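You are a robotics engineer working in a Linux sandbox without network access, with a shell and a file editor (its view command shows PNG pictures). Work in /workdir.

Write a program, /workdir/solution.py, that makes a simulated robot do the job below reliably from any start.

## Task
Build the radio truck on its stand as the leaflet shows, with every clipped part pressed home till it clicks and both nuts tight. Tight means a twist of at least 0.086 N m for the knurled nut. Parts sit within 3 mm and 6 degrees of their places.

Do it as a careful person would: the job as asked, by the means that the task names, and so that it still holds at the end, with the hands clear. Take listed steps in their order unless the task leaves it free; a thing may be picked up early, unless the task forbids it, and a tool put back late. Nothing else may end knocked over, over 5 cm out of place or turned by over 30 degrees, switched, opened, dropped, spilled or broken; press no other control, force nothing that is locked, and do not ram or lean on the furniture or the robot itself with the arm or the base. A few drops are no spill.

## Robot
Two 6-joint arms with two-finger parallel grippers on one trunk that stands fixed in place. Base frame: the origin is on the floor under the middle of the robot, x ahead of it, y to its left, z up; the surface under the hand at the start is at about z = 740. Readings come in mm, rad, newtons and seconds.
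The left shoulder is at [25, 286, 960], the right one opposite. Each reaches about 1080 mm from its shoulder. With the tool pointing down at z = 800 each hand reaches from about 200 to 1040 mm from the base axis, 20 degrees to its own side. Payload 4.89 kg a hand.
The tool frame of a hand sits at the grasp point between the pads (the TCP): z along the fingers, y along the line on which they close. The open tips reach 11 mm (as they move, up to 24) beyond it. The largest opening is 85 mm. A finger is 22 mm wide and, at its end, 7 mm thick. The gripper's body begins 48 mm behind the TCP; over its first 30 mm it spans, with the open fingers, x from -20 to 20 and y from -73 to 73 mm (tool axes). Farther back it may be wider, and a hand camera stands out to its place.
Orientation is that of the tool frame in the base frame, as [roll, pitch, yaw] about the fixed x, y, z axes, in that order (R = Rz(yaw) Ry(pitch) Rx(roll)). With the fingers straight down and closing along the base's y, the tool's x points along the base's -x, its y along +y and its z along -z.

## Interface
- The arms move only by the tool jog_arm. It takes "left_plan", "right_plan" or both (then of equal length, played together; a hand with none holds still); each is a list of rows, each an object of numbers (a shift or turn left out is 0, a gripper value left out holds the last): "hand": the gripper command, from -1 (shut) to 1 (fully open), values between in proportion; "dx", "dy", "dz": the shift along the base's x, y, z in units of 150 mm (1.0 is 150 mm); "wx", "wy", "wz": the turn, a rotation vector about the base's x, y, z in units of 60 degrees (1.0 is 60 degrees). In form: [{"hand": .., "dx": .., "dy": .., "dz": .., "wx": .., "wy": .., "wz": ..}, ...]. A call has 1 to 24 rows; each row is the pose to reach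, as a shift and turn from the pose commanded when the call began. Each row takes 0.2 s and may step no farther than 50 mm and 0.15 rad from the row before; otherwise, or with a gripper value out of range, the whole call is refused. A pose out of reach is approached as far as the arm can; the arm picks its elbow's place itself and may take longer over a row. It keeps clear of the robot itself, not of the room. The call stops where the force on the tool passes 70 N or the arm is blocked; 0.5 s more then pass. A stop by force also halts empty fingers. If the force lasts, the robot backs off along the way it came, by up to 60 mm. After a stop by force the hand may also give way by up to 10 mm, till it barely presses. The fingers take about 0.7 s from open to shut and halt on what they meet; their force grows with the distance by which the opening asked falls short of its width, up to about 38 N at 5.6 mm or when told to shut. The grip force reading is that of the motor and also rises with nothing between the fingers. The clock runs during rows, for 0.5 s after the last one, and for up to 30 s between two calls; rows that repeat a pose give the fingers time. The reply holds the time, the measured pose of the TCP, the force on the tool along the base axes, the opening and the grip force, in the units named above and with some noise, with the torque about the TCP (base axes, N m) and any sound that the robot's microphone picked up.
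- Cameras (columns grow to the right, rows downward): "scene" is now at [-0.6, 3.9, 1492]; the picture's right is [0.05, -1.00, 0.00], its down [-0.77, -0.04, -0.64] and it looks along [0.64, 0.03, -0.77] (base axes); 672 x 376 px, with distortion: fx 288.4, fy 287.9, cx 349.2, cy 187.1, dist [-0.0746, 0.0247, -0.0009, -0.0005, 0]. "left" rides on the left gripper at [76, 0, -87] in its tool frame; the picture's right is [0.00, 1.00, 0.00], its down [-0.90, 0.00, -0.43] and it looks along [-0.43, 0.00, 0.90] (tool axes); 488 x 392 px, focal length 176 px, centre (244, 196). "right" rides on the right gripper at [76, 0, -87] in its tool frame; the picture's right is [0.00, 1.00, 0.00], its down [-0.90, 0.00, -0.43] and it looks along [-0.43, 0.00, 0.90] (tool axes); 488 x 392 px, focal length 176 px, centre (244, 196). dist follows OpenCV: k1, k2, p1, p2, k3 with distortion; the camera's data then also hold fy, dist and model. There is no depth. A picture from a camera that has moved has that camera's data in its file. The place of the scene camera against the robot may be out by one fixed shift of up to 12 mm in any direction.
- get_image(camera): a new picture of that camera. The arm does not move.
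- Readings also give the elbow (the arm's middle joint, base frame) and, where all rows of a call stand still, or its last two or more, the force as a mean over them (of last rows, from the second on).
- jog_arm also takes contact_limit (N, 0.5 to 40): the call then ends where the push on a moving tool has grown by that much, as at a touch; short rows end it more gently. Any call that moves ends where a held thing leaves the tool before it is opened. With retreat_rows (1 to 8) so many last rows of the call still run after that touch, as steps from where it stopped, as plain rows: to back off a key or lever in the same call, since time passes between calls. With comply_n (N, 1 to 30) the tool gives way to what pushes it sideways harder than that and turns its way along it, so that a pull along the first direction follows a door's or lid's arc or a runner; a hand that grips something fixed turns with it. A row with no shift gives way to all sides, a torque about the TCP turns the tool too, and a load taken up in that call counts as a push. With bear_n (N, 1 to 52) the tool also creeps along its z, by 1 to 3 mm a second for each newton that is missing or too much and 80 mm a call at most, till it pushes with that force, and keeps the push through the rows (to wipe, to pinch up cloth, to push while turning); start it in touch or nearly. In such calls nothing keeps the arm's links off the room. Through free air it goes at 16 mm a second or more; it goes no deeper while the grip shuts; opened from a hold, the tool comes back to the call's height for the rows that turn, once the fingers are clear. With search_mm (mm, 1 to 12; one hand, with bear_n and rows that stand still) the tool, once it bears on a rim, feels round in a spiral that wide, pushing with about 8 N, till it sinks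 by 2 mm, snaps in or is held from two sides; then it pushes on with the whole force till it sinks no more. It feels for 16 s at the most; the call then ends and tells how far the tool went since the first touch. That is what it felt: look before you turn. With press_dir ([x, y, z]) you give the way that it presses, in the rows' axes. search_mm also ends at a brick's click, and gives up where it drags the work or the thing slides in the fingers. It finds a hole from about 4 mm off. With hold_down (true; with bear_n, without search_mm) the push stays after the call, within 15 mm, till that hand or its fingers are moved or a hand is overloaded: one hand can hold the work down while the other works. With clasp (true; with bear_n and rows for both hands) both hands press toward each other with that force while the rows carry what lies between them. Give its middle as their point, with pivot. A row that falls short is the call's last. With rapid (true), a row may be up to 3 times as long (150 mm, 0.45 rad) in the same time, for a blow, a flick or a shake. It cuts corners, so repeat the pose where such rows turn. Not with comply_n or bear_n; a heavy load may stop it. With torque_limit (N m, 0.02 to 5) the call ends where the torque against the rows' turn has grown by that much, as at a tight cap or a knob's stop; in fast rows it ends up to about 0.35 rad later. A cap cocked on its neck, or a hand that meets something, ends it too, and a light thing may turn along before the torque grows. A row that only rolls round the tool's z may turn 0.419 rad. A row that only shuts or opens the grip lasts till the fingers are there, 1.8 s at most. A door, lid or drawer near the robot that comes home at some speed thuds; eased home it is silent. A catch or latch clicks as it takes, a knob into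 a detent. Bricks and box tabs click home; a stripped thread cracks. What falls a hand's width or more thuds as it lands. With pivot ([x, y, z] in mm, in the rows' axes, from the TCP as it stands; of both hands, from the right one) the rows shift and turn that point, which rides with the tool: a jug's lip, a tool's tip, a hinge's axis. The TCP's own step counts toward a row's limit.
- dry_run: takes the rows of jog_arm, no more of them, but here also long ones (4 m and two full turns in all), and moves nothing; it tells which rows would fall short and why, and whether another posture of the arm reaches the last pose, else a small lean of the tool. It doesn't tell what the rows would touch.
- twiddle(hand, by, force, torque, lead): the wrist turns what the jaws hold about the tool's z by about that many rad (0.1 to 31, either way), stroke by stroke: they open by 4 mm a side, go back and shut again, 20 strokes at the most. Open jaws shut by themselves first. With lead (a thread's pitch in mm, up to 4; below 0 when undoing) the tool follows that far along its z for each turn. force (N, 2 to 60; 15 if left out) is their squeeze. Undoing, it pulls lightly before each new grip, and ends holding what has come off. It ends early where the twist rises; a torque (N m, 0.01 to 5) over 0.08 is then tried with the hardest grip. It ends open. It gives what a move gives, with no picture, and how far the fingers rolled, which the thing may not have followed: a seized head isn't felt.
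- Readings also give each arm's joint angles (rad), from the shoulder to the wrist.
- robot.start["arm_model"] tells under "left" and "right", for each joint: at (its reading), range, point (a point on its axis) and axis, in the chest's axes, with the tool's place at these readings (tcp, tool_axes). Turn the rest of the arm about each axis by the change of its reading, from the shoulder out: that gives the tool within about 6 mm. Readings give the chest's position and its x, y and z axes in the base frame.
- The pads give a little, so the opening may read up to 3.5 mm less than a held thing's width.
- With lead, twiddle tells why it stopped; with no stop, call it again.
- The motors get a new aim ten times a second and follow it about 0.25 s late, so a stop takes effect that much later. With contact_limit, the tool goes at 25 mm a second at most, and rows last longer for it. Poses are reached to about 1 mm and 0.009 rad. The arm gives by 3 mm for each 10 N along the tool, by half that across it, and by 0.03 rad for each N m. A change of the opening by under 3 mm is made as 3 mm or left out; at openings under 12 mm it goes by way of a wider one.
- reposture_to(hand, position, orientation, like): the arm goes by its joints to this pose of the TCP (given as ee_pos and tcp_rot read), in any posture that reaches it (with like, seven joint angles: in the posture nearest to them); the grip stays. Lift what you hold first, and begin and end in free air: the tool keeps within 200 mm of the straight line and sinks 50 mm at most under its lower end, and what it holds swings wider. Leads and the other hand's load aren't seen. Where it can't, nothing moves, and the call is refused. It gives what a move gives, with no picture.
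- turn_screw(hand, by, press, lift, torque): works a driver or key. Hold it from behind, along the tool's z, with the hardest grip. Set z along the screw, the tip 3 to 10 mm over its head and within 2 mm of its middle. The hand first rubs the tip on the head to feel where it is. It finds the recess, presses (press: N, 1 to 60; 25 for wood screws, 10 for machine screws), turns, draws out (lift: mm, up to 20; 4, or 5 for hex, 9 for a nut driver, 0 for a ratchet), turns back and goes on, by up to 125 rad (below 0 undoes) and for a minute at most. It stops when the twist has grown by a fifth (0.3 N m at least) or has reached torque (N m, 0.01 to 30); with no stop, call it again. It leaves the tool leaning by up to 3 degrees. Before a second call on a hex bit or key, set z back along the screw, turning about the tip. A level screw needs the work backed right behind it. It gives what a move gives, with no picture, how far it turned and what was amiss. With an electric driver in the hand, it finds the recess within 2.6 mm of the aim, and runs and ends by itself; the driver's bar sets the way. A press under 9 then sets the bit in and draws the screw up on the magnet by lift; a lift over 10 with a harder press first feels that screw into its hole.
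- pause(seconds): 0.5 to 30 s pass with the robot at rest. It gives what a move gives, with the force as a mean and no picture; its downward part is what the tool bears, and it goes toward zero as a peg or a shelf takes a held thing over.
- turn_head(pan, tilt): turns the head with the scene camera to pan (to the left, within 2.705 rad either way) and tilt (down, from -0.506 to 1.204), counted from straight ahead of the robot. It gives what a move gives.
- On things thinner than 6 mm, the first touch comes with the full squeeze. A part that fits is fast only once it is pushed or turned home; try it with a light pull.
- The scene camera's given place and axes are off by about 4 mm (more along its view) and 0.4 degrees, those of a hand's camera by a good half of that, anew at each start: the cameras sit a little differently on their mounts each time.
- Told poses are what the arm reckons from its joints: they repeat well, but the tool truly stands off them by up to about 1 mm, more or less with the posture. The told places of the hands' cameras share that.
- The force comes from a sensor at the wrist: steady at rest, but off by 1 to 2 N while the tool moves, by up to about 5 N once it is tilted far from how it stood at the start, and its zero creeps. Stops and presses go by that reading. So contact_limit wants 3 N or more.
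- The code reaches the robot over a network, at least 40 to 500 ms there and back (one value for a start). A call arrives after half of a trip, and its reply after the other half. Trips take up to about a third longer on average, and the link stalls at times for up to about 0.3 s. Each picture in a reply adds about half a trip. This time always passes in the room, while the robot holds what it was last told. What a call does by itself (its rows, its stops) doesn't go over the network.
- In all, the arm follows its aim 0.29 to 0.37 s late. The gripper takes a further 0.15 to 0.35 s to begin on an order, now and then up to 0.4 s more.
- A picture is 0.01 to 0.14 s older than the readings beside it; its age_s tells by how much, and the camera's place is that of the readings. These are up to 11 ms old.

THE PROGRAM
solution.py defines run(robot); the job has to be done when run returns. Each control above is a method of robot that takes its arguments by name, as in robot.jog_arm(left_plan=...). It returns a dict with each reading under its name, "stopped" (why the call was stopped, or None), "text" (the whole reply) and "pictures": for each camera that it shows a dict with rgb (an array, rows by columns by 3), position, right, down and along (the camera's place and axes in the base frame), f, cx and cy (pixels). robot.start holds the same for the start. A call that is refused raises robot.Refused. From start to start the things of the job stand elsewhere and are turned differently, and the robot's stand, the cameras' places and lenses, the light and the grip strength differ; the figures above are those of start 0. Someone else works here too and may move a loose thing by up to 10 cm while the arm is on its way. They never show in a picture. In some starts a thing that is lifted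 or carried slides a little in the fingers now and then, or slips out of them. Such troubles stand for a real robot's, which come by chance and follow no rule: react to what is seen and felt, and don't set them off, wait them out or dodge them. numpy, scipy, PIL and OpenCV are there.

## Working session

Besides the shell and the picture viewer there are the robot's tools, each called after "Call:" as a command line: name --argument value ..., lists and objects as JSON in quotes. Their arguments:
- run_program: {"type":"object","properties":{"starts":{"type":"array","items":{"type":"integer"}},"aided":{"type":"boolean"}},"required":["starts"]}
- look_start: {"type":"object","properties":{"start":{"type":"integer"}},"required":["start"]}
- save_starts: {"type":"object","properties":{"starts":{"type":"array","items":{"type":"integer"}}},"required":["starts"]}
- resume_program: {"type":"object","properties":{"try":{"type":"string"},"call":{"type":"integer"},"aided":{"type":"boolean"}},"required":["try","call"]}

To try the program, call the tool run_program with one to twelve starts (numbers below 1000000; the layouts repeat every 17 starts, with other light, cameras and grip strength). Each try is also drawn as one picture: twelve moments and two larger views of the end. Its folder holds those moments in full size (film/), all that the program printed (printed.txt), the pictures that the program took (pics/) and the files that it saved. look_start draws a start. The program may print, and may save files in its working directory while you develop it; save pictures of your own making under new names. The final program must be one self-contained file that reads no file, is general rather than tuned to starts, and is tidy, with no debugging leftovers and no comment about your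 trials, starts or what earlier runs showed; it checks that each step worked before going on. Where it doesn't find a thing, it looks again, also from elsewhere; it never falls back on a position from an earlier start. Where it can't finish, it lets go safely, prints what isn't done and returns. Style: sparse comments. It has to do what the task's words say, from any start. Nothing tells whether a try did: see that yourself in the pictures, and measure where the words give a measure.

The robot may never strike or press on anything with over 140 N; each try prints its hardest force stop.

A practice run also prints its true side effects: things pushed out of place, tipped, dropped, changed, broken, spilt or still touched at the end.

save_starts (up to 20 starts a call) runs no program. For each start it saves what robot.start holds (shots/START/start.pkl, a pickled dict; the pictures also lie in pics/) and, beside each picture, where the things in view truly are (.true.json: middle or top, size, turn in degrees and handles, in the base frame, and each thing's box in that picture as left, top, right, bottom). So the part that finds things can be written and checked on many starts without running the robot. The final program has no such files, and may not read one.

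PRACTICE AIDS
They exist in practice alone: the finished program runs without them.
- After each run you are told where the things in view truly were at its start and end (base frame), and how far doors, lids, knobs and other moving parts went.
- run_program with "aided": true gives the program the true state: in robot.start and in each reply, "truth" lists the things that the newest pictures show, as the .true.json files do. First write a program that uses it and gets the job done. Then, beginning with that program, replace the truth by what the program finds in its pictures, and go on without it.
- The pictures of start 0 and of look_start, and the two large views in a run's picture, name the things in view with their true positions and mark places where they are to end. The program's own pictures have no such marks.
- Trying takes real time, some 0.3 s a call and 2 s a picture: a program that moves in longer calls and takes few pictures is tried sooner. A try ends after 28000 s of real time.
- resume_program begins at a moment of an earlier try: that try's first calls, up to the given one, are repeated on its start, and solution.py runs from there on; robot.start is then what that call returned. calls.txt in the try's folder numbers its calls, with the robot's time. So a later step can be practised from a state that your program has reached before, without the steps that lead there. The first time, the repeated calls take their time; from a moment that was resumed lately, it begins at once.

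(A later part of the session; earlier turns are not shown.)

```bash
cd /workdir; cat src/b4_parts.py src/d_arm.py src/e_scene.py
```

```text
# ---------------------------------------------------------------- how each kind of part may lie, and where it is taken

# A part looks the same after any of its turns; its ups are the directions in it that may point up at rest.
Kind = collections.namedtuple('Kind', 'colours turns ups pinches')
# The jaws close along the axis to the width; the fingertips go about so deep past the point.
Pinch = collections.namedtuple('Pinch', 'axis width point depth cost', defaults=(0,))


def leaning(degrees):
    return np.cos(np.radians(degrees)) * EZ + np.sin(np.radians(degrees)) * EX


def turns(x=1, y=1, z=1):
    return np.array([turn(EX, 360 * i / x) @ turn(EY, 360 * j / y) @ turn(EZ, 360 * k / z) for i, j, k in np.ndindex(x, y, z)])


KINDS = {
    'body': Kind([YELLOW], turns(), [EZ], [Pinch(EY, 56, (0, 0, 18), 12)]),
    'geared axle': Kind([BLACK], turns(y=24), [EZ], [Pinch(EY, 24.7, (0, 51.6 * side, 20), 4) for side in BOTH]),
    'plain axle': Kind([BLACK], turns(y=24, z=2), [EZ], [Pinch(EY, 18.7, (0, 48.6 * side, 20), 4) for side in BOTH]),
    'spoiler': Kind([RED], turns(), [EZ, leaning(45), leaning(-45), -EZ], [Pinch(EX, 30, (0, 0, 24), 8)]),
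    'battery': Kind([BLUE], turns(z=2), [EZ, EY, -EZ], [Pinch(EY, 32, (0, 0, 3), 6), Pinch(EX, 62, (0, 0, 0), 3, 3)]),
    'keeper': Kind([BLUE], turns(z=2), [EZ, leaning(57), leaning(126), -EZ], [Pinch(EY, 32, (0, 0, 7), 3), Pinch(EY, 69, (0, 0, -1), 4, 2)]),
    'bumper': Kind([ORANGE], turns(x=2, z=2), [EZ, EX], [Pinch(EY, 58, (0, 0, 2), 5), Pinch(EX, 17, (0, 0, 2), 5)]),
    'servo': Kind([PURPLE], turns(), [EZ, EY, -EY, EX, -EX], [Pinch(EY, 12, (0, 0, -1), 7), Pinch(EX, 23, (0, 0, -3), 2, 1)]),
    'receiver': Kind([GREEN], turns(z=2), [EZ, EY, EX, -EZ], [Pinch(EY, 16, (0, 0, 2), 2.7), Pinch(EX, 26, (0, 0, 0), 1, 2)]),
    'motor': Kind([METAL, YELLOW], turns(y=24), [EZ, EY, -EY], [Pinch(EY, 42, (0, 0, 0), 5), Pinch(EX, 24, (0, -3, 0), 6, 2)]),
    'strap': Kind([BLACK], turns(z=2), [EZ, EY, -EZ], [Pinch(EY, 7, (0, 0, 8), 3.5), Pinch(EX, 32, (0, 0, 8), 2, 3)]),
    'lamp bar': Kind([BLACK], turns(x=2), [EZ, EX, -EX], [Pinch(EY, 50, (0, 0, 1), 4)]),
    'nut': Kind([RED], turns(x=2, z=24), [EZ, EX], [Pinch(EY, 15.6, (0, 0, 2), 3)]),
    'stopper': Kind([BLACK], turns(z=24), [EZ, EX], [Pinch(EY, 14, (0, 0, 2), 5)]),
    'aerial': Kind([], turns(z=24), [EZ], [Pinch(EY, 8.2, (0, 0, 23), 5)]),
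}
AERIAL_HOLDER = shift(255.5, 17.3, -26)

# The leaflet's order: the part, its place on the chassis, how far it slides down into its seat, and the most force (N).
Step = collections.namedtuple('Step', 'kind seat entry force clipped', defaults=(6, False))
DECK = 44.0
STEPS = [
    Step('motor', shift(-68, 0.7, 13), 14),
    Step('geared axle', shift(-87.7, 0, 13.5), 18),
    Step('plain axle', shift(85.3, 0, 13.5), 18),
    Step('keeper', shift(-88, 0, 27.7), 13, 30, True),
    Step('keeper', shift(85, 0, 27.7), 13, 30, True),
    Step('receiver', shift(55, 15, 8), 6, 28, True),
    Step('servo', shift(55, -15.7, 15), 6, 28, True),
    Step('battery', shift(-8, 0, 9), 8),
    Step('strap', shift(-8, 0, 18), 16),
    Step('nut', shift(-47, 0, 27.5), 13, 4),
    Step('nut', shift(31, 0, 27.5), 13, 4),
    Step('bumper', shift(-129, 0, 8), 10, 28, True),
    Step('bumper', shift(129, 0, 8), 10, 28, True),
    Step('body', shift(0, 0, DECK), 30),
    Step('stopper', shift(-106, 0, DECK + 6.7), 10, 34, True),
    Step('stopper', shift(104, 0, DECK + 6.7), 10, 34, True),
    Step('aerial', shift(66, 27, DECK - 2), 12, 20, True),
    Step('lamp bar', shift(4, 0, DECK + 35), 8, 28, True),
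    Step('spoiler', shift(-76, 0, DECK), 8, 28, True),
]


# ---------------------------------------------------------------- the arms

DOWN = turn(EY, 180)
WIDEST = 85.3


class Trouble(Exception):
    """A step did not go as planned; it can be tried anew."""


class Arm:
    def __init__(self, robot, name):
        self.robot, self.name = robot, name
        self.side = 1 if name == 'left' else -1
        model = robot.start['arm_model'][name]
        chest = pose(robot.start['chest position'], np.transpose(robot.start['chest axes']))
        self.moving = [i for i, (low, high) in enumerate(model['range']) if high > low]
        self.zero, self.limits = np.array(model['at'])[self.moving], np.array(model['range'])[self.moving]
        self.points = apply(chest, np.array(model['point'])[self.moving])
        self.axes = unit(np.array(model['axis'])[self.moving] @ chest[:3, :3].T)
        self.home = chest @ pose(model['tcp'], Rotation.from_matrix(np.transpose(model['tool_axes'])).as_matrix())
        self.mount = np.zeros(6)
        self.read(robot.start)
        self.aim = self.tool

    def read(self, reply):
        def reading(key):
            return np.array(reply[f'{self.name}_{key}'], float)

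        self.tool = pose(reading('ee_pos'), Rotation.from_euler('xyz', reading('tcp_rot')).as_matrix())
        self.joints, self.force, self.torque = reading('joint angles')[self.moving], reading('wrist_force'), reading('torque')
        self.opening, self.stopped, self.text = float(reading('opening')), reply['stopped'], reply['text']

    def chain(self, joints):
        """The tool's pose and the joints' points and axes."""
        moved, points, axes = np.eye(4), [], []
        for point, axis, turned in zip(self.points, self.axes, rotation(self.axes * (joints - self.zero)[:, None])):
            points.append(apply(moved, point))
            axes.append(moved[:3, :3] @ axis)
            moved = moved @ pose(point - turned @ point, turned)
        return moved @ self.home, np.array(points), np.array(axes)

    def solve(self, goal, joints=None):
        """The joint angles for a pose of the tool, with the arm's posture kept; None where there are none."""
        joints = (self.zero if joints is None else joints).copy()
        for _ in range(25):
            tool, points, axes = self.chain(joints)
            twist = (swing(tool[:3, 2], goal[:3, 2]) @ tool[:3, :3]).T @ goal[:3, :3]
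            roll = np.arctan2(twist[1, 0], twist[0, 0])
            joints[5] += roll * (axes[5] @ tool[:3, 2])
            error = difference(goal, tool @ turn(EZ, np.degrees(roll)))
            if np.linalg.norm(error * (1, 1, 1, 300, 300, 300)) < 0.3:
                joints[5] = (joints[5] + np.pi) % (2 * np.pi) - np.pi
                inside = (joints > self.limits[:, 0] + 0.04).all() and (joints < self.limits[:, 1] - 0.04).all()
                return joints if inside and joints[2] > 0.3 and 0.4 < joints[4] < np.pi - 0.4 else None
            step = np.linalg.lstsq(np.c_[np.cross(axes, tool[:3, 3] - points), axes].T, error, rcond=None)[0]
            joints += step / max(1, abs(step).max() / 0.5)
        return None

    def line(self, start, goal):
        """Poses along a straight line, turning the way that the joints allow."""
        first, last = self.solve(start), self.solve(goal)
        small = np.linalg.norm(difference(goal, start)[3:]) < 0.5
        if not small and (first is None or last is None):
            raise Trouble('a pose is out of reach')
        for count in itertools.count(max(1, int(np.ceil(distance(start, goal) / 45)))):
            shares = np.arange(1, count + 1) / count
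            poses = [nudged(start, share * difference(goal, start)) for share in shares]
            if not small:
                for share, between in zip(shares[:-1], poses):
                    between[:3, :3] = self.chain(first + share * (last - first))[0][:3, :3]
            if max(np.linalg.norm(difference(a, b)[3:]) for a, b in itertools.pairwise([start] + poses)) < 0.14:
                return poses

    def follow(self, poses, opening=None, rest=0, **options):
        """Moves through the poses and stays at the last for some rows; returns why it stopped, if it did."""
        poses = poses + poses[-1:] * rest
        grip = {} if opening is None else {'hand': float(np.clip(2 * opening / WIDEST - 1, -1, 1))}
        for first in range(0, len(poses), 24):
            steps = [difference(p, self.aim) / np.repeat((150, np.pi / 3), 3) for p in poses[first:first + 24]]
            rows = [dict(zip(('dx', 'dy', 'dz', 'wx', 'wy', 'wz'), step.tolist()), **grip) for step in steps]
            self.read(self.robot.jog_arm(**{f'{self.name}_plan': rows}, **options))
            self.aim = self.tool if self.stopped or 'bear_n' in options else poses[first:first + 24][-1]
            if np.linalg.norm(difference(self.tool, self.aim)[:3]) > 1.5:
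                note('  off aim', difference(self.tool, self.aim) * [1, 1, 1, 57, 57, 57], self.force)
            if self.stopped:
                break
        return self.stopped

    def move(self, goal, opening=None, rest=0, **options):
        return self.follow(self.line(self.aim, goal), opening, rest, **options)

    def settle(self, goal):
        """In free air: steers the measured pose onto the goal."""
        error = difference(goal, self.tool)
        if np.linalg.norm(error[:3]) > 1.2 or np.linalg.norm(error[3:]) > 0.015:
            self.aim = self.tool
            self.move(goal, rest=1)
        note('settled', difference(self.tool, goal) * [1, 1, 1, 57, 57, 57])

    def grip(self, opening):
        self.follow([self.aim], opening)

    def look(self):
        return View(self.robot.get_image(camera=self.name)['pictures'][self.name], self.mount, self.tool, self.opening)


def upright(position, yaw=0.0, tilt=0.0):
    """The tool pointing down; a tilt leans it so that its camera comes lower and looks flatter."""
    return pose(position) @ turn(EZ, yaw) @ turn(EY, -tilt) @ DOWN


def viewpoint(target, yaw, tilt, height, off_axis=15):
    """The pose from which the camera, at this height above the target, sees it just beyond the fingers."""
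    tool = upright((0, 0, 0), yaw, tilt)
    sight = tool[:3, :3] @ (-np.sin(np.radians(off_axis)), 0, np.cos(np.radians(off_axis)))
    return pose(target + sight * height / sight[2] - apply(tool, CAMERA[:3, 3])) @ tool


# ---------------------------------------------------------------- what stands where, and the ways between

class Thing:
    def __init__(self, kind, place):
        self.kind, self.solid, self.place = kind, SOLIDS[kind], place
        self.examined = self.doubted = False

    @property
    def middle(self):
        return apply(self.place, self.solid.middle)


def levelled(place):
    return pose(place[:3, 3], swing(place[:3, 2], EZ) @ place[:3, :3])


class Scene:
    def __init__(self, truck):
        self.truck, self.room = truck, levelled(truck)
        self.loose, self.fitted = [], []
        self.table = truck[2, 3] + TABLE
        self.walls = room_solid((-260, 260), 175)

    def floor(self, points):
        board = levelled(self.truck)
        local = (points[..., :2] - board[:2, 3]) @ board[:2, :2]
        return self.table + (BOARD_TOP - TABLE) * ((local > BOARD_SPAN[0]) & (local < BOARD_SPAN[1])).all(-1)

    def built(self):
        """The truck so far; the places of fitted things count from the chassis."""
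        return [(SOLIDS['chassis'], self.truck)] + [(thing.solid, self.truck @ thing.place) for thing in self.fitted]

    def assembly(self):
        """The truck so far as one solid."""
        return Solid(SOLIDS['chassis'].pieces + [(apply(thing.place, points), colour) for thing in self.fitted for points, colour in thing.solid.pieces], 3)

    def obstacles(self, without=None):
        fixed = [(self.walls, self.room), (NEIGHBOURS, self.room), (FIXTURES, levelled(self.truck))]
        return fixed + self.built() + [(thing.solid, thing.place) for thing in self.loose if thing is not without]

    def round_about(self, thing):
        """What may hide a loose thing."""
        near = [(solid, place) for solid, place in self.obstacles(thing)[2:]]
        return [(solid, place) for solid, place in near if np.linalg.norm(apply(place, solid.middle) - thing.middle) < solid.radius + 90]


def clearance(solid, place, obstacles, within=15.0):
    lowest = apply(place, solid.corners)[:, 2].min()
    for other, other_place in obstacles:
        if other_place[2, :3] @ other.middle + abs(other_place[2, :3]) @ (other.high - other.middle) + other_place[2, 3] > lowest - within:
            within = gap(solid, place, other, other_place, within)
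            if within < 0:
                break
    return within


def arm_clearance(arm, tool, scene):
    """How far the forearm and wrist stay from the room and from the tops of things; negative out of reach."""
    joints = arm.solve(tool)
    if joints is None:
        return -99.0
    _, _, elbow, wrist, knuckle, flange = arm.chain(joints)[1]
    outward, last = unit(wrist - knuckle), flange - 100 * tool[:3, 2]
    balls = np.vstack([np.linspace(elbow, wrist, 5), elbow + 60 * outward, wrist + 35 * outward, knuckle, last, last - 25 * tool[:3, 2], flange])
    radii = np.r_[np.full(len(balls) - 1, 62), 45]
    tall = [(scene.walls, scene.room)] + [(solid, place) for solid, place in scene.obstacles() if solid is SOLIDS['aerial']]
    return min([(solid.depth(apply(inverse(place), balls)) - radii).min() for solid, place in tall] + [(balls[:, 2] - radii).min() - scene.table - 75])


def at_height(tool, height):
    return shift(z=max(0.0, height - tool[2, 3])) @ tool


def routes(start, goal, table):
    """Corners to pass: first straight up, across and down, ever higher; then detours through the open middle."""
    for height in [0] + list(table + np.arange(110, 420, 40)):
        yield [at_height(start, height), at_height(goal, height)]
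    for _ in range(60):
        first, last = (shift(z=RANDOM.uniform(0, 120)) @ tool for tool in (start, goal))
        near = (start, goal)[RANDOM.integers(2)]
        yield [first, pose((RANDOM.uniform(400, 650), near[1, 3] * RANDOM.uniform(0.3, 1), table + RANDOM.uniform(130, 330)), near[:3, :3]), last]


def find_way(arm, scene, goal, opening, load=None):
    """Poses that lead to the goal and keep the arm, the hand and its load clear; None where there are none."""
    carried = [(gripper(round(opening)), np.eye(4))] + ([load] if load else [])
    obstacles = scene.obstacles()

    def room_at(tool):
        return min(clearance(solid, tool @ place, obstacles) for solid, place in carried)

    def passable(tool, margin):
        aside = [np.linalg.norm(tool[:2, 3] - end[:2, 3]) for end, _, _ in ends]
        lowest = min(apply(tool @ place, solid.corners)[:, 2].min() for solid, place in carried)
        if min(aside) > 40 and lowest < scene.table + 82:
            return False
        return room_at(tool) >= min([margin] + [room - 0.5 + away * margin / 80 for (_, room, _), away in zip(ends, aside)])

    ends = [(end, room_at(end), arm_clearance(arm, end, scene)) for end in (arm.aim, goal)]
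    least = max(-40, min([0] + [arm_room for _, _, arm_room in ends]) - 4)
    for margin in (12, 4):
        for corners in routes(arm.aim, goal, scene.table):
            try:
                way = [p for a, b in itertools.pairwise([arm.aim] + corners + [goal]) if not np.allclose(a, b) for p in arm.line(a, b)]
            except Trouble:
                continue
            between = [nudged(a, share * difference(b, a)) for a, b in itertools.pairwise([arm.aim] + way) for share in (1 / 3, 2 / 3, 1)]
            if all(passable(tool, margin) for tool in between) and all(arm_clearance(arm, tool, scene) > least for tool in way):
                return way or [goal]
    return None
```

```bash
cd /workdir; cat src/c_vision.py src/f_look.py
```

```text
# ---------------------------------------------------------------- pictures

# Mean, spread and correlations of log red/green, log green/blue and log brightness, counted from those of the wood.
PALETTE = {
    WOOD: ((0.01, -0.01, -0.05), (0.04, 0.05, 0.25), (0.38, -0.14, -0.18)),
    BLACK: ((-0.12, -0.3, -0.71), (0.05, 0.09, 0.36), (0.73, -0.4, -0.41)),
    GREY: ((-0.15, -0.34, 0.02), (0.05, 0.08, 0.41), (0.75, 0, 0)),
    WHITE: ((-0.13, -0.27, 0.37), (0.04, 0.09, 0.32), (0.71, -0.38, -0.39)),
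    RED: ((0.75, -0.14, -0.39), (0.22, 0.15, 0.45), (0.45, -0.62, -0.72)),
    ORANGE: ((0.4, 0.4, -0.22), (0.08, 0.16, 0.39), (0.76, -0.65, -0.62)),
    YELLOW: ((0.07, 0.7, -0.21), (0.06, 0.36, 0.38), (0.46, -0.57, -0.12)),
    GREEN: ((-0.6, 0.18, -0.5), (0.18, 0.13, 0.4), (0, -0.31, -0.71)),
    BLUE: ((-0.56, -0.71, -0.16), (0.16, 0.16, 0.33), (0.77, 0, -0.09)),
    PURPLE: ((0.15, -0.9, -0.14), (0.08, 0.2, 0.33), (-0.59, -0.31, -0.28)),
}
FULL = 100
CAMERA = shift(76, 0, -87) @ turn(EZ, 90) @ turn(EX, -25.5)


def sample(image, pixels):
    flat = pixels.astype(np.float32).reshape(-1, 2)
    padded = np.resize(flat, (-(-len(flat) // 1024), 1024, 2))
    values = cv2.remap(image, padded, None, cv2.INTER_LINEAR)
    return values.reshape((-1,) + image.shape[2:])[:len(flat)].reshape(pixels.shape[:-1] + image.shape[2:])


class View:
    """A picture of a hand's camera. The mount is that camera's error of place, shared by all its views."""

    def __init__(self, picture, mount, tool, opening):
        axes = Rotation.from_matrix(np.stack([picture['right'], picture['down'], picture['along']], 1)).as_matrix()
        self.told = pose(tool[:3, 3], axes @ CAMERA[:3, :3].T) @ CAMERA
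        self.mount, self.tool = mount, tool
        self.focal, self.centre = picture['f'], np.array([picture['cx'], picture['cy']]) - 0.5
        self.rgb = np.asarray(picture['rgb'])
        self.tones = cv2.GaussianBlur(np.sqrt(self.rgb.astype(np.float32) + 6), (0, 0), 0.6)
        covered = np.zeros(self.rgb.shape[:2], np.uint8)
        for points, _ in gripper(round(opening)).pieces[:-3]:
            shape = cv2.convexHull((self.project(apply(tool, points)).clip(-999, 999) * 16).astype(np.int32))
            cv2.fillConvexPoly(covered, shape, 1, shift=4)
        covered[[0, -1]] = covered[:, [0, -1]] = 1
        self.free = 1 - cv2.dilate(covered, np.ones((3, 3), np.uint8))

    @property
    def camera(self):
        return self.told @ nudged(np.eye(4), self.mount)

    def pixels(self, local):
        return self.centre + self.focal * local[..., :2] / np.maximum(local[..., 2:], 1e-3)

    def project(self, points):
        return self.pixels(apply(inverse(self.camera), points))

    def cells(self, pixels):
        height, width = self.free.shape
        return (pixels[..., 1] + 0.5).clip(0, height - 1).astype(int) * width + (pixels[..., 0] + 0.5).clip(0, width - 1).astype(int)

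    def sees(self, points):
        return self.free.ravel()[self.cells(self.project(points))] > 0

    def evidence(self):
        """For each colour and pixel: from -FULL (surely another colour) to FULL (surely this one); 0 where hidden."""
        shades = self.shades()
        odds = np.zeros((len(PALETTE), shades.shape[1]), np.float32)
        for colour, (mean, spread, (a, b, c)) in PALETTE.items():
            root = np.linalg.inv(np.linalg.cholesky(np.outer(spread, spread) * [[1, a, b], [a, 1, c], [b, c, 1]])).astype(np.float32)
            squares = ((root @ (shades - np.float32(mean)[:, None])) ** 2).sum(0)
            odds[colour] = (1 + squares / 8) ** -5.5 * np.prod(root.diagonal())
        rest = odds[WOOD] + 0.01 * odds[1:].sum(0) + 0.1
        evidence = (odds - rest) / (odds + rest)
        evidence[BLACK] = 2 * odds[BLACK] / (odds[BLACK] + rest + 0.1 * odds[WHITE]) - 1
        return (np.vstack([evidence, evidence[GREY].clip(-0.3), 0 * rest, 0 * rest]) * self.free.ravel() * FULL).astype(np.int8)

    def shades(self):
        """The colour's tints against the wood of the whole picture, its brightness against the wood close by."""
        logs = np.log(cv2.GaussianBlur(self.rgb.astype(np.float32), (0, 0), 0.7) + 8).transpose(2, 0, 1)
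        shades = np.stack([logs[0] - logs[1], logs[1] - logs[2], logs.mean(0)])
        wooden = (abs(shades[0] - 0.15) < 0.2) & (abs(shades[1] - 0.4) < 0.25) & (shades[2] > 3.6) & (self.free > 0)
        shades -= np.float32(np.median(shades[:, wooden], axis=1) if wooden.sum() > 500 else (0.14, 0.35, 4.8))[:, None, None]
        wooden = ((abs(shades[0]) < 0.1) & (abs(shades[1]) < 0.13) & (self.free > 0)).astype(np.float32)
        sums = cv2.resize(np.dstack([wooden * shades[2], wooden]), None, fx=1 / 8, fy=1 / 8, interpolation=cv2.INTER_AREA)
        sums = cv2.GaussianBlur(sums, (0, 0), 1.2) + 0.05 * cv2.GaussianBlur(sums, (0, 0), 5)
        shades[2] -= cv2.resize(sums[..., 0] / (sums[..., 1] + 1e-3), self.free.shape[::-1])
        return shades.reshape(3, -1)

    def draw(self, solid, place, margin=0):
        """The pixels round a solid, and the colour that it gives each of them (-1: none)."""
        relative = inverse(place) @ self.camera
        corners = self.project(apply(place, solid.corners))
        low = np.floor(corners.min(0) - margin).clip(0, self.free.shape[::-1]).astype(int)
        high = np.ceil(corners.max(0) + margin + 1).clip(0, self.free.shape[::-1]).astype(int)
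        pixels = np.stack(np.meshgrid(np.arange(low[0], high[0]), np.arange(low[1], high[1])), -1)
        rays = np.c_[(pixels.reshape(-1, 2) - self.centre) / self.focal, np.ones(pixels.size // 2)]
        _, face = solid.cast(relative[:3, 3], rays @ relative[:3, :3].T)
        return self.cells(pixels), np.where(face < 0, -1, solid.colours[face]).reshape(pixels.shape[:2])

    def explain(self, solid, place):
        """Takes a known thing out of the colour evidence."""
        cells, colours = self.draw(solid, place, 2)
        if cells.size:
            matched = (colours >= 0) & (self.evidence[colours, cells] > -FULL / 2)
            self.evidence[:, cells[cv2.dilate(matched.astype(np.uint8), np.ones((3, 3), np.uint8)) > 0]] = 0


def nearest_views(views, point, count):
    seeing = [view for view in views if view.sees(point + 12 * np.array([EX, -EX, EY, -EY])).all()]
    return sorted(seeing, key=lambda view: np.linalg.norm(view.camera[:3, 3] - point))[:count]


# ---------------------------------------------------------------- finding a pose by its colours

def likeness(solid, axes, places, views, count):
    """For many poses at once: the area (mm2) that has the right colour less the area that has not."""
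    points, normals, colours = (values[:count] for values in solid.skin[:3])
    total = np.zeros(len(axes))
    for view in views:
        camera = view.camera
        turned = (camera[:3, :3].T @ axes).astype(np.float32)
        moved = ((places - camera[:3, 3]) @ camera[:3, :3]).astype(np.float32)
        local = points @ turned.transpose(0, 2, 1) + moved[:, None]
        facing = -np.einsum('hij,hi->hj', turned, moved) @ normals.T - (normals * points).sum(1)
        matches = view.evidence[colours, view.cells(view.pixels(local))]
        total += (facing.clip(0) * matches).sum(1) / np.linalg.norm(moved, axis=1)
    return total * solid.skin[3] / (len(points) * FULL * len(views))


def settle(solid, axes, places, floor):
    """Lowers or raises the poses till they rest on the floor."""
    points = solid.skin[0][:120] @ axes.transpose(0, 2, 1) + places[:, None]
    return places + np.outer((floor(points) - points[..., 2]).max(1), EZ)


def climb(solid, axes, places, views, spread, floor=None, rounds=10):
    """Improves each pose by random steps that shrink; the spread gives their first size (mm, rad)."""
    tries = 48
    for size in np.geomspace(1, 0.2, rounds):
        steps = RANDOM.normal(size=(len(axes), tries, 6)) * spread * size
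        steps[:, 0] = 0
        turned = rotation(steps[..., 3:].reshape(-1, 3)) @ axes.repeat(tries, 0)
        moved = (places + axes @ solid.middle).repeat(tries, 0) + steps[..., :3].reshape(-1, 3) - turned @ solid.middle
        scores = likeness(solid, turned, settle(solid, turned, moved, floor) if floor else moved, views, 160).reshape(-1, tries)
        step = np.take_along_axis(steps, np.argsort(-scores, 1)[:, :5, None], 1).mean(1)
        middles, axes = places + axes @ solid.middle + step[:, :3], rotation(step[:, 3:]) @ axes
        places = middles - axes @ solid.middle
        places = settle(solid, axes, places, floor) if floor else places
    return axes, places, likeness(solid, axes, places, views, 500)


def search(solid, colour, ups, point, views, floor, tries=500, lean=1.0):
    """The best pose for each side that may lie upward, of a solid that covers this point; best first."""
    flat = np.array([swing(up, EZ) for up in ups]).repeat(tries, 0)
    axes = rotation(RANDOM.normal(size=(len(flat), 3)) * (0.12, 0.12, 0) * lean) @ rotation(np.outer(RANDOM.uniform(0, 2 * np.pi, len(flat)), EZ)) @ flat
    anchors = RANDOM.choice(solid.skin[0][solid.skin[2] == colour], len(flat))
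    anchors += RANDOM.uniform(size=(len(flat), 1)) ** 2 * (solid.middle - anchors)
    places = settle(solid, axes, point - np.einsum('hij,hj->hi', axes, anchors), floor)
    scores = likeness(solid, axes, places, views, 60).reshape(len(ups), tries)
    seeds = (np.argsort(-scores, 1)[:, :2] + tries * np.arange(len(ups))[:, None]).ravel()
    stride, twist = 1 + solid.radius / 20, min(0.25, 0.05 + 4 / solid.radius)
    axes, places, scores = climb(solid, axes[seeds], places[seeds], views, (stride, stride, 0, twist * lean, twist * lean, twist), floor)
    return [(scores[i], pose(places[i], axes[i])) for i in np.argsort(-scores)]


def blobs(colour, grid, views, size, count, allowed=True):
    """The points of a grid (3 mm) where the views agree most on a patch of this colour and size."""
    total, weight = np.zeros(grid.shape[:2], np.float32), np.full(grid.shape[:2], 0.2, np.float32)
    for view in views:
        local = apply(inverse(view.camera), grid).astype(np.float32)
        cells = view.cells(view.pixels(local))
        nearness = view.free.ravel()[cells] * (9e4 / (local ** 2).sum(-1)).clip(0, 2) ** 2
        total, weight = total + nearness * view.evidence[colour, cells] / FULL, weight + nearness
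    agreed = (total / weight + 0.5).clip(0)
    agreed = (cv2.GaussianBlur(agreed, (0, 0), size / 9) - 0.8 * cv2.GaussianBlur(agreed, (0, 0), size / 3)) * allowed
    width = 2 * int(size / 3) + 1
    peaks = np.argwhere((agreed == cv2.dilate(agreed, np.ones((width, width), np.uint8))) & (agreed > 0.08))
    return [grid[i, j] for i, j in sorted(peaks, key=lambda peak: -agreed[tuple(peak)])[:count]]


def agreement(solid, place, views):
    """The shares of a solid's picture that match in colour, and of its rim that wrongly have its main colour."""
    inside, outside = [], []
    for view in views:
        cells, colours = view.draw(solid, place, 4)
        if (colours >= 0).any():
            shown = (view.free.ravel()[cells] > 0)
            away = cv2.distanceTransform((colours < 0).astype(np.uint8), cv2.DIST_L2, 3)
            inside.append(view.evidence[colours, cells][shown & (colours >= 0) & (colours < ANY)])
            outside.append(view.evidence[np.bincount(colours[colours >= 0]).argmax(), cells][shown & (away > 1.5) & (away < 4)])
    inside, outside = np.concatenate(inside + [[0]]), np.concatenate(outside + [[0]])
    return float(inside.mean() / FULL), float(outside.clip(0).mean() / FULL)


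def holes_seen(solid, place, views):
    """From -1 to 1: whether the holes and slots that should show are darker than the face round them."""
    total = 0.0
    for view in views:
        cells, colours = view.draw(solid, place)
        holes = (colours == HOLE) & (view.free.ravel()[cells] > 0)
        if holes.any():
            around = (cv2.dilate(holes.astype(np.uint8), np.ones((5, 5), np.uint8)) > 0) & (colours >= 0) & ~holes
            shades = np.log(view.tones.reshape(-1, 3)[cells]).mean(2) * 2
            contrast = shades[around].mean() - shades[holes].mean() if around.any() else 0.05
            total += min(holes.sum() / 10, 1) * np.clip(contrast / 0.05 - 1, -1, 1)
    return total / len(views)


# ---------------------------------------------------------------- refining a pose by its edges

Edges = collections.namedtuple('Edges', 'points local slope offset weight length strength')
Fit = collections.namedtuple('Fit', 'place support length')


def find_edges(solid, place, view, reach, screens=()):
    """Looks across each edge of the solid, within reach pixels, for the edge in the picture."""
    relative = inverse(view.camera) @ place
    points, across, length, _ = solid.outline(inverse(relative)[:3, 3], 0.3)
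    local = apply(relative, points)
    pixels = view.pixels(local)
    normal = (view.pixels(apply(relative, points + across * 0.1)) - pixels) / 0.1
    length, normal = np.minimum(length * np.linalg.norm(normal, axis=1) / 3, 1), unit(normal)
    shown = local[:, 2] > 20
    for side in (-reach, 0, reach) if solid is not PADS else ():
        shown &= view.free.ravel()[view.cells(pixels + side * normal)] > 0
    for screen, screen_place in screens:
        eye = apply(inverse(screen_place), view.camera[:3, 3])
        shown[shown] = screen.cast(eye, apply(inverse(screen_place) @ place, points[shown]) - eye)[0] > 0.99
    if shown.sum() < 3:
        return None
    points, local, pixels, normal, length = (values[shown] for values in (points, local, pixels, normal, length))
    steps = np.arange(-reach - 1, reach + 1.01, 0.5)
    lines = pixels[:, None] + normal[:, None] * steps[:, None]
    profile = sum(sample(view.tones, lines + normal[:, None, ::-1] * (side, -side)) for side in (-0.8, 0, 0.8)) / 3
    contrast, steps = np.linalg.norm(profile[:, 2:] - profile[:, :-2], axis=2), steps[1:-1]
    peaks = (contrast[:, 1:-1] >= contrast[:, 2:]) & (contrast[:, 1:-1] > contrast[:, :-2])
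    rows, common, width = np.arange(len(points)), np.zeros(len(points)), min(reach, 3)
    if reach > width:
        # From far off, the edges first vote on a shift that they have in common.
        shifts = np.array([(u, v) for u in steps for v in steps if np.hypot(u, v) <= reach - 1])
        votes = length @ np.sqrt(contrast)[rows[:, None], np.rint(2 * (normal @ shifts.T - steps[0])).astype(int)]
        common, width = normal @ shifts[votes.argmax()], 2
    best = (peaks * contrast[:, 1:-1] * np.exp(-((steps[1:-1] - common[:, None]) / width) ** 2)).argmax(1)
    before, peak, after = (contrast[rows, best + k] for k in range(3))
    strength = peaks[rows, best] * np.minimum(peak / 1.2, 1) ** 2
    offset = (steps[best + 1] + 0.25 * (before - after) / np.minimum(before - 2 * peak + after, -1e-6)) * peaks[rows, best]
    slope = np.c_[normal, -(normal * local[:, :2]).sum(1) / local[:, 2]] * view.focal / local[:, 2:]
    return Edges(points, local, slope, offset, strength * length / (1 + (3 * (offset - common) / width) ** 2), length, strength)


def refine(solid, place, views, spread=(20, 20, 20, 0.5, 0.5, 0.5), reaches=(4, 3, 3, 2, 2, 1.5), screens=(), calibrate=False,
           expected=None, frame=np.eye(3)):
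    """The pose that lays the solid's edges on those in the views, and the share of them that then coincide, and their length.

    The spread tells how far (mm, rad; along the frame's axes) it may lie from the expected pose. To calibrate
    is to fit the mount of the views' camera as well, helped by the open fingers.
    """
    expected = place if expected is None else expected
    axes = np.kron(np.eye(2), frame)
    prior = np.zeros((12, 12))
    prior[:6, :6] = axes @ np.diag(np.array(spread, float) ** -2) @ axes.T
    prior[6:, 6:] = np.diag(np.repeat((3, 0.008) if calibrate else (1e-6, 1e-6), 3) ** -2)
    for reach in reaches:
        matrix, vector = prior.copy(), -prior @ np.r_[difference(place, expected), views[0].mount * calibrate]
        found = [(view, edges) for view in views if (edges := find_edges(solid, place, view, reach, screens))]
        for view, edges in found:
            slope = edges.slope @ view.camera[:3, :3].T
            rows = np.c_[slope, np.cross(edges.points @ place[:3, :3].T, slope), -edges.slope, -np.cross(edges.local, edges.slope)]
            normal, pull = (rows.T * edges.weight) @ rows, (rows.T * edges.weight) @ edges.offset
            # Each view may itself be out of place by a fraction of a millimetre.
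            give = normal[:, :3] @ np.linalg.inv(normal[:3, :3] + np.eye(3) / 0.25 ** 2)
            matrix, vector = matrix + normal - give @ normal[:3], vector + pull - give @ pull[:3]
        for view in views if calibrate else ():
            edges = find_edges(PADS, view.told @ inverse(CAMERA), view, reach)
            rows = -np.c_[edges.slope, np.cross(edges.local, edges.slope)]
            matrix[6:, 6:] += (rows.T * edges.weight) @ rows / len(views)
            vector[6:] += (rows.T * edges.weight) @ edges.offset / len(views)
        step = np.linalg.solve(matrix, vector)
        place = nudged(place, step[:6])
        views[0].mount += step[6:] * calibrate
    length = sum(edges.length.sum() for _, edges in found) + 1e-6
    return Fit(place, sum(edges.length * np.sqrt(edges.strength) @ np.exp(-edges.offset ** 2) for _, edges in found) / length, length)


# ---------------------------------------------------------------- looking

def parking(arm):
    return upright((320, 350 * arm.side, 1100))


class Looker:
    def __init__(self, robot):
        self.arms = [Arm(robot, 'left'), Arm(robot, 'right')]
        self.scene = None
        self.views = []

    def travel(self, arm, goal, opening=None, load=None, rest=1):
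        for other in self.arms:
            if other is not arm and distance(other.aim, parking(other)) > 5:
                self.go(other, parking(other), WIDEST)
        self.go(arm, goal, opening, load, rest)

    def go(self, arm, goal, opening=None, load=None, rest=0):
        way = find_way(arm, self.scene, goal, arm.opening if opening is None else opening, load)
        if way is None:
            raise Trouble(f'the {arm.name} arm has no clear way')
        if arm.follow(way, opening, rest):
            raise Trouble(f'the {arm.name} arm was stopped: {arm.stopped}')

    def can_stand(self, arm, tool):
        return arm_clearance(arm, tool, self.scene) > 0 and clearance(gripper(85), tool, self.scene.obstacles()) > 12

    def look_from(self, arm, tool):
        self.travel(arm, tool, WIDEST, rest=2)
        return arm.look()

    def find_truck(self):
        chassis = SOLIDS['chassis']
        table = 740.0
        grid = np.stack(np.meshgrid(np.arange(300, 950, 3.0), np.arange(-450, 450, 3.0), [table - TABLE]), -1)[:, :, 0]
        for x, y in ((480, 200), (400, 170), (560, 260)):
            for arm in self.arms:
                arm.move(at_height(arm.aim, table + 310), WIDEST)
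                arm.move(upright((x, y * arm.side, table + 310)), rest=1)
            views = [arm.look() for arm in self.arms]
            places = [search(chassis, GREY, [EZ], point, views, lambda _: table - TABLE + chassis.low[2], 2000, 0)[0][1]
                      for point in blobs(GREY, grid, views, 60, 5)]
            scores = [np.subtract(*agreement(chassis, place, views)) for place in places]
            if max(scores, default=0) > 0.5:
                place = places[np.argmax(scores)]
                return place if place[0, 1] > 0 else place @ turn(EZ, 180)
        raise Trouble('the chassis is not to be seen')

    def calibrate(self, arm):
        """Looks at the chassis from all round, which places both it and the camera on its mount."""
        chassis, truck = SOLIDS['chassis'], self.scene.truck
        views = []
        for yaw, tilt, height in ((-140, 20, 180), (-85, 28, 165), (-30, 0, 260), (25, 15, 185), (80, 28, 165), (135, 0, 200)):
            for less in (0, 15, 30):
                tool = viewpoint(truck[:3, 3], arm.side * (yaw - less * np.sign(yaw)), tilt, height)
                if self.can_stand(arm, tool):
                    views.append(self.look_from(arm, tool))
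                    break

        def fit(guess):
            arm.mount[:] = 0
            guess = pose((*guess[:2, 3], self.scene.table - TABLE), levelled(guess)[:3, :3])
            return *refine(chassis, guess, views, (9, 9, 0.7, 0.001, 0.001, 0.1), (9, 9, 7, 6, 5, 4, 4, 3, 3, 2, 2, 1.5), calibrate=True), arm.mount.copy()

        fits = [fit(truck @ turn(EZ, yaw)) for yaw in (0, -2, 2, -4, 4)]
        place = max(fits, key=lambda entry: entry[1])[0]
        fits += [fit(place), fit(place @ turn(EZ, 180))]
        place, support, arm.mount[:] = max(fits, key=lambda entry: entry[1])
        note('calibrated', arm.name, fmt(place), [round(fit[1], 2) for fit in fits])
        self.scene.truck, self.scene.room, self.scene.table = place, levelled(place), place[2, 3] + TABLE
        return views

    def survey(self, arm):
        views = []
        for row, y in enumerate((-95, 55, 205)):
            for x in (90, 245, 400)[::1 - 2 * (row % 2)]:
                for lean in (0, 10, 20):
                    tool = pose(apply(self.scene.room, np.array([-arm.side * x, y, 165]))) @ turn(EX, lean * arm.side) @ DOWN
                    if self.can_stand(arm, tool):
                        views.append(self.look_from(arm, tool))
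                        break
        return views

    def close_views(self, arm, thing):
        """Up to three views of a thing, from well apart."""
        height = 135 + 0.6 * thing.solid.radius
        yaws = []
        for lean, more in ((22, 0), (10, 30), (0, 70)):
            for yaw in sorted(range(-180, 180, 15), key=lambda yaw: min(abs(yaw + arm.side * 20 - k) for k in (-110, 0, 110))):
                tool = viewpoint(thing.middle, yaw, lean, height + more)
                if len(yaws) < 3 and all(abs((yaw - other + 180) % 360 - 180) > 70 for other, _ in yaws) and self.can_stand(arm, tool):
                    yaws.append((yaw, tool))
        tools = sorted((tool for _, tool in yaws), key=lambda tool: arm.solve(tool)[5])
        return [self.look_from(arm, tool) for tool in (tools if arm.joints[5] < 0 else tools[::-1])]
```

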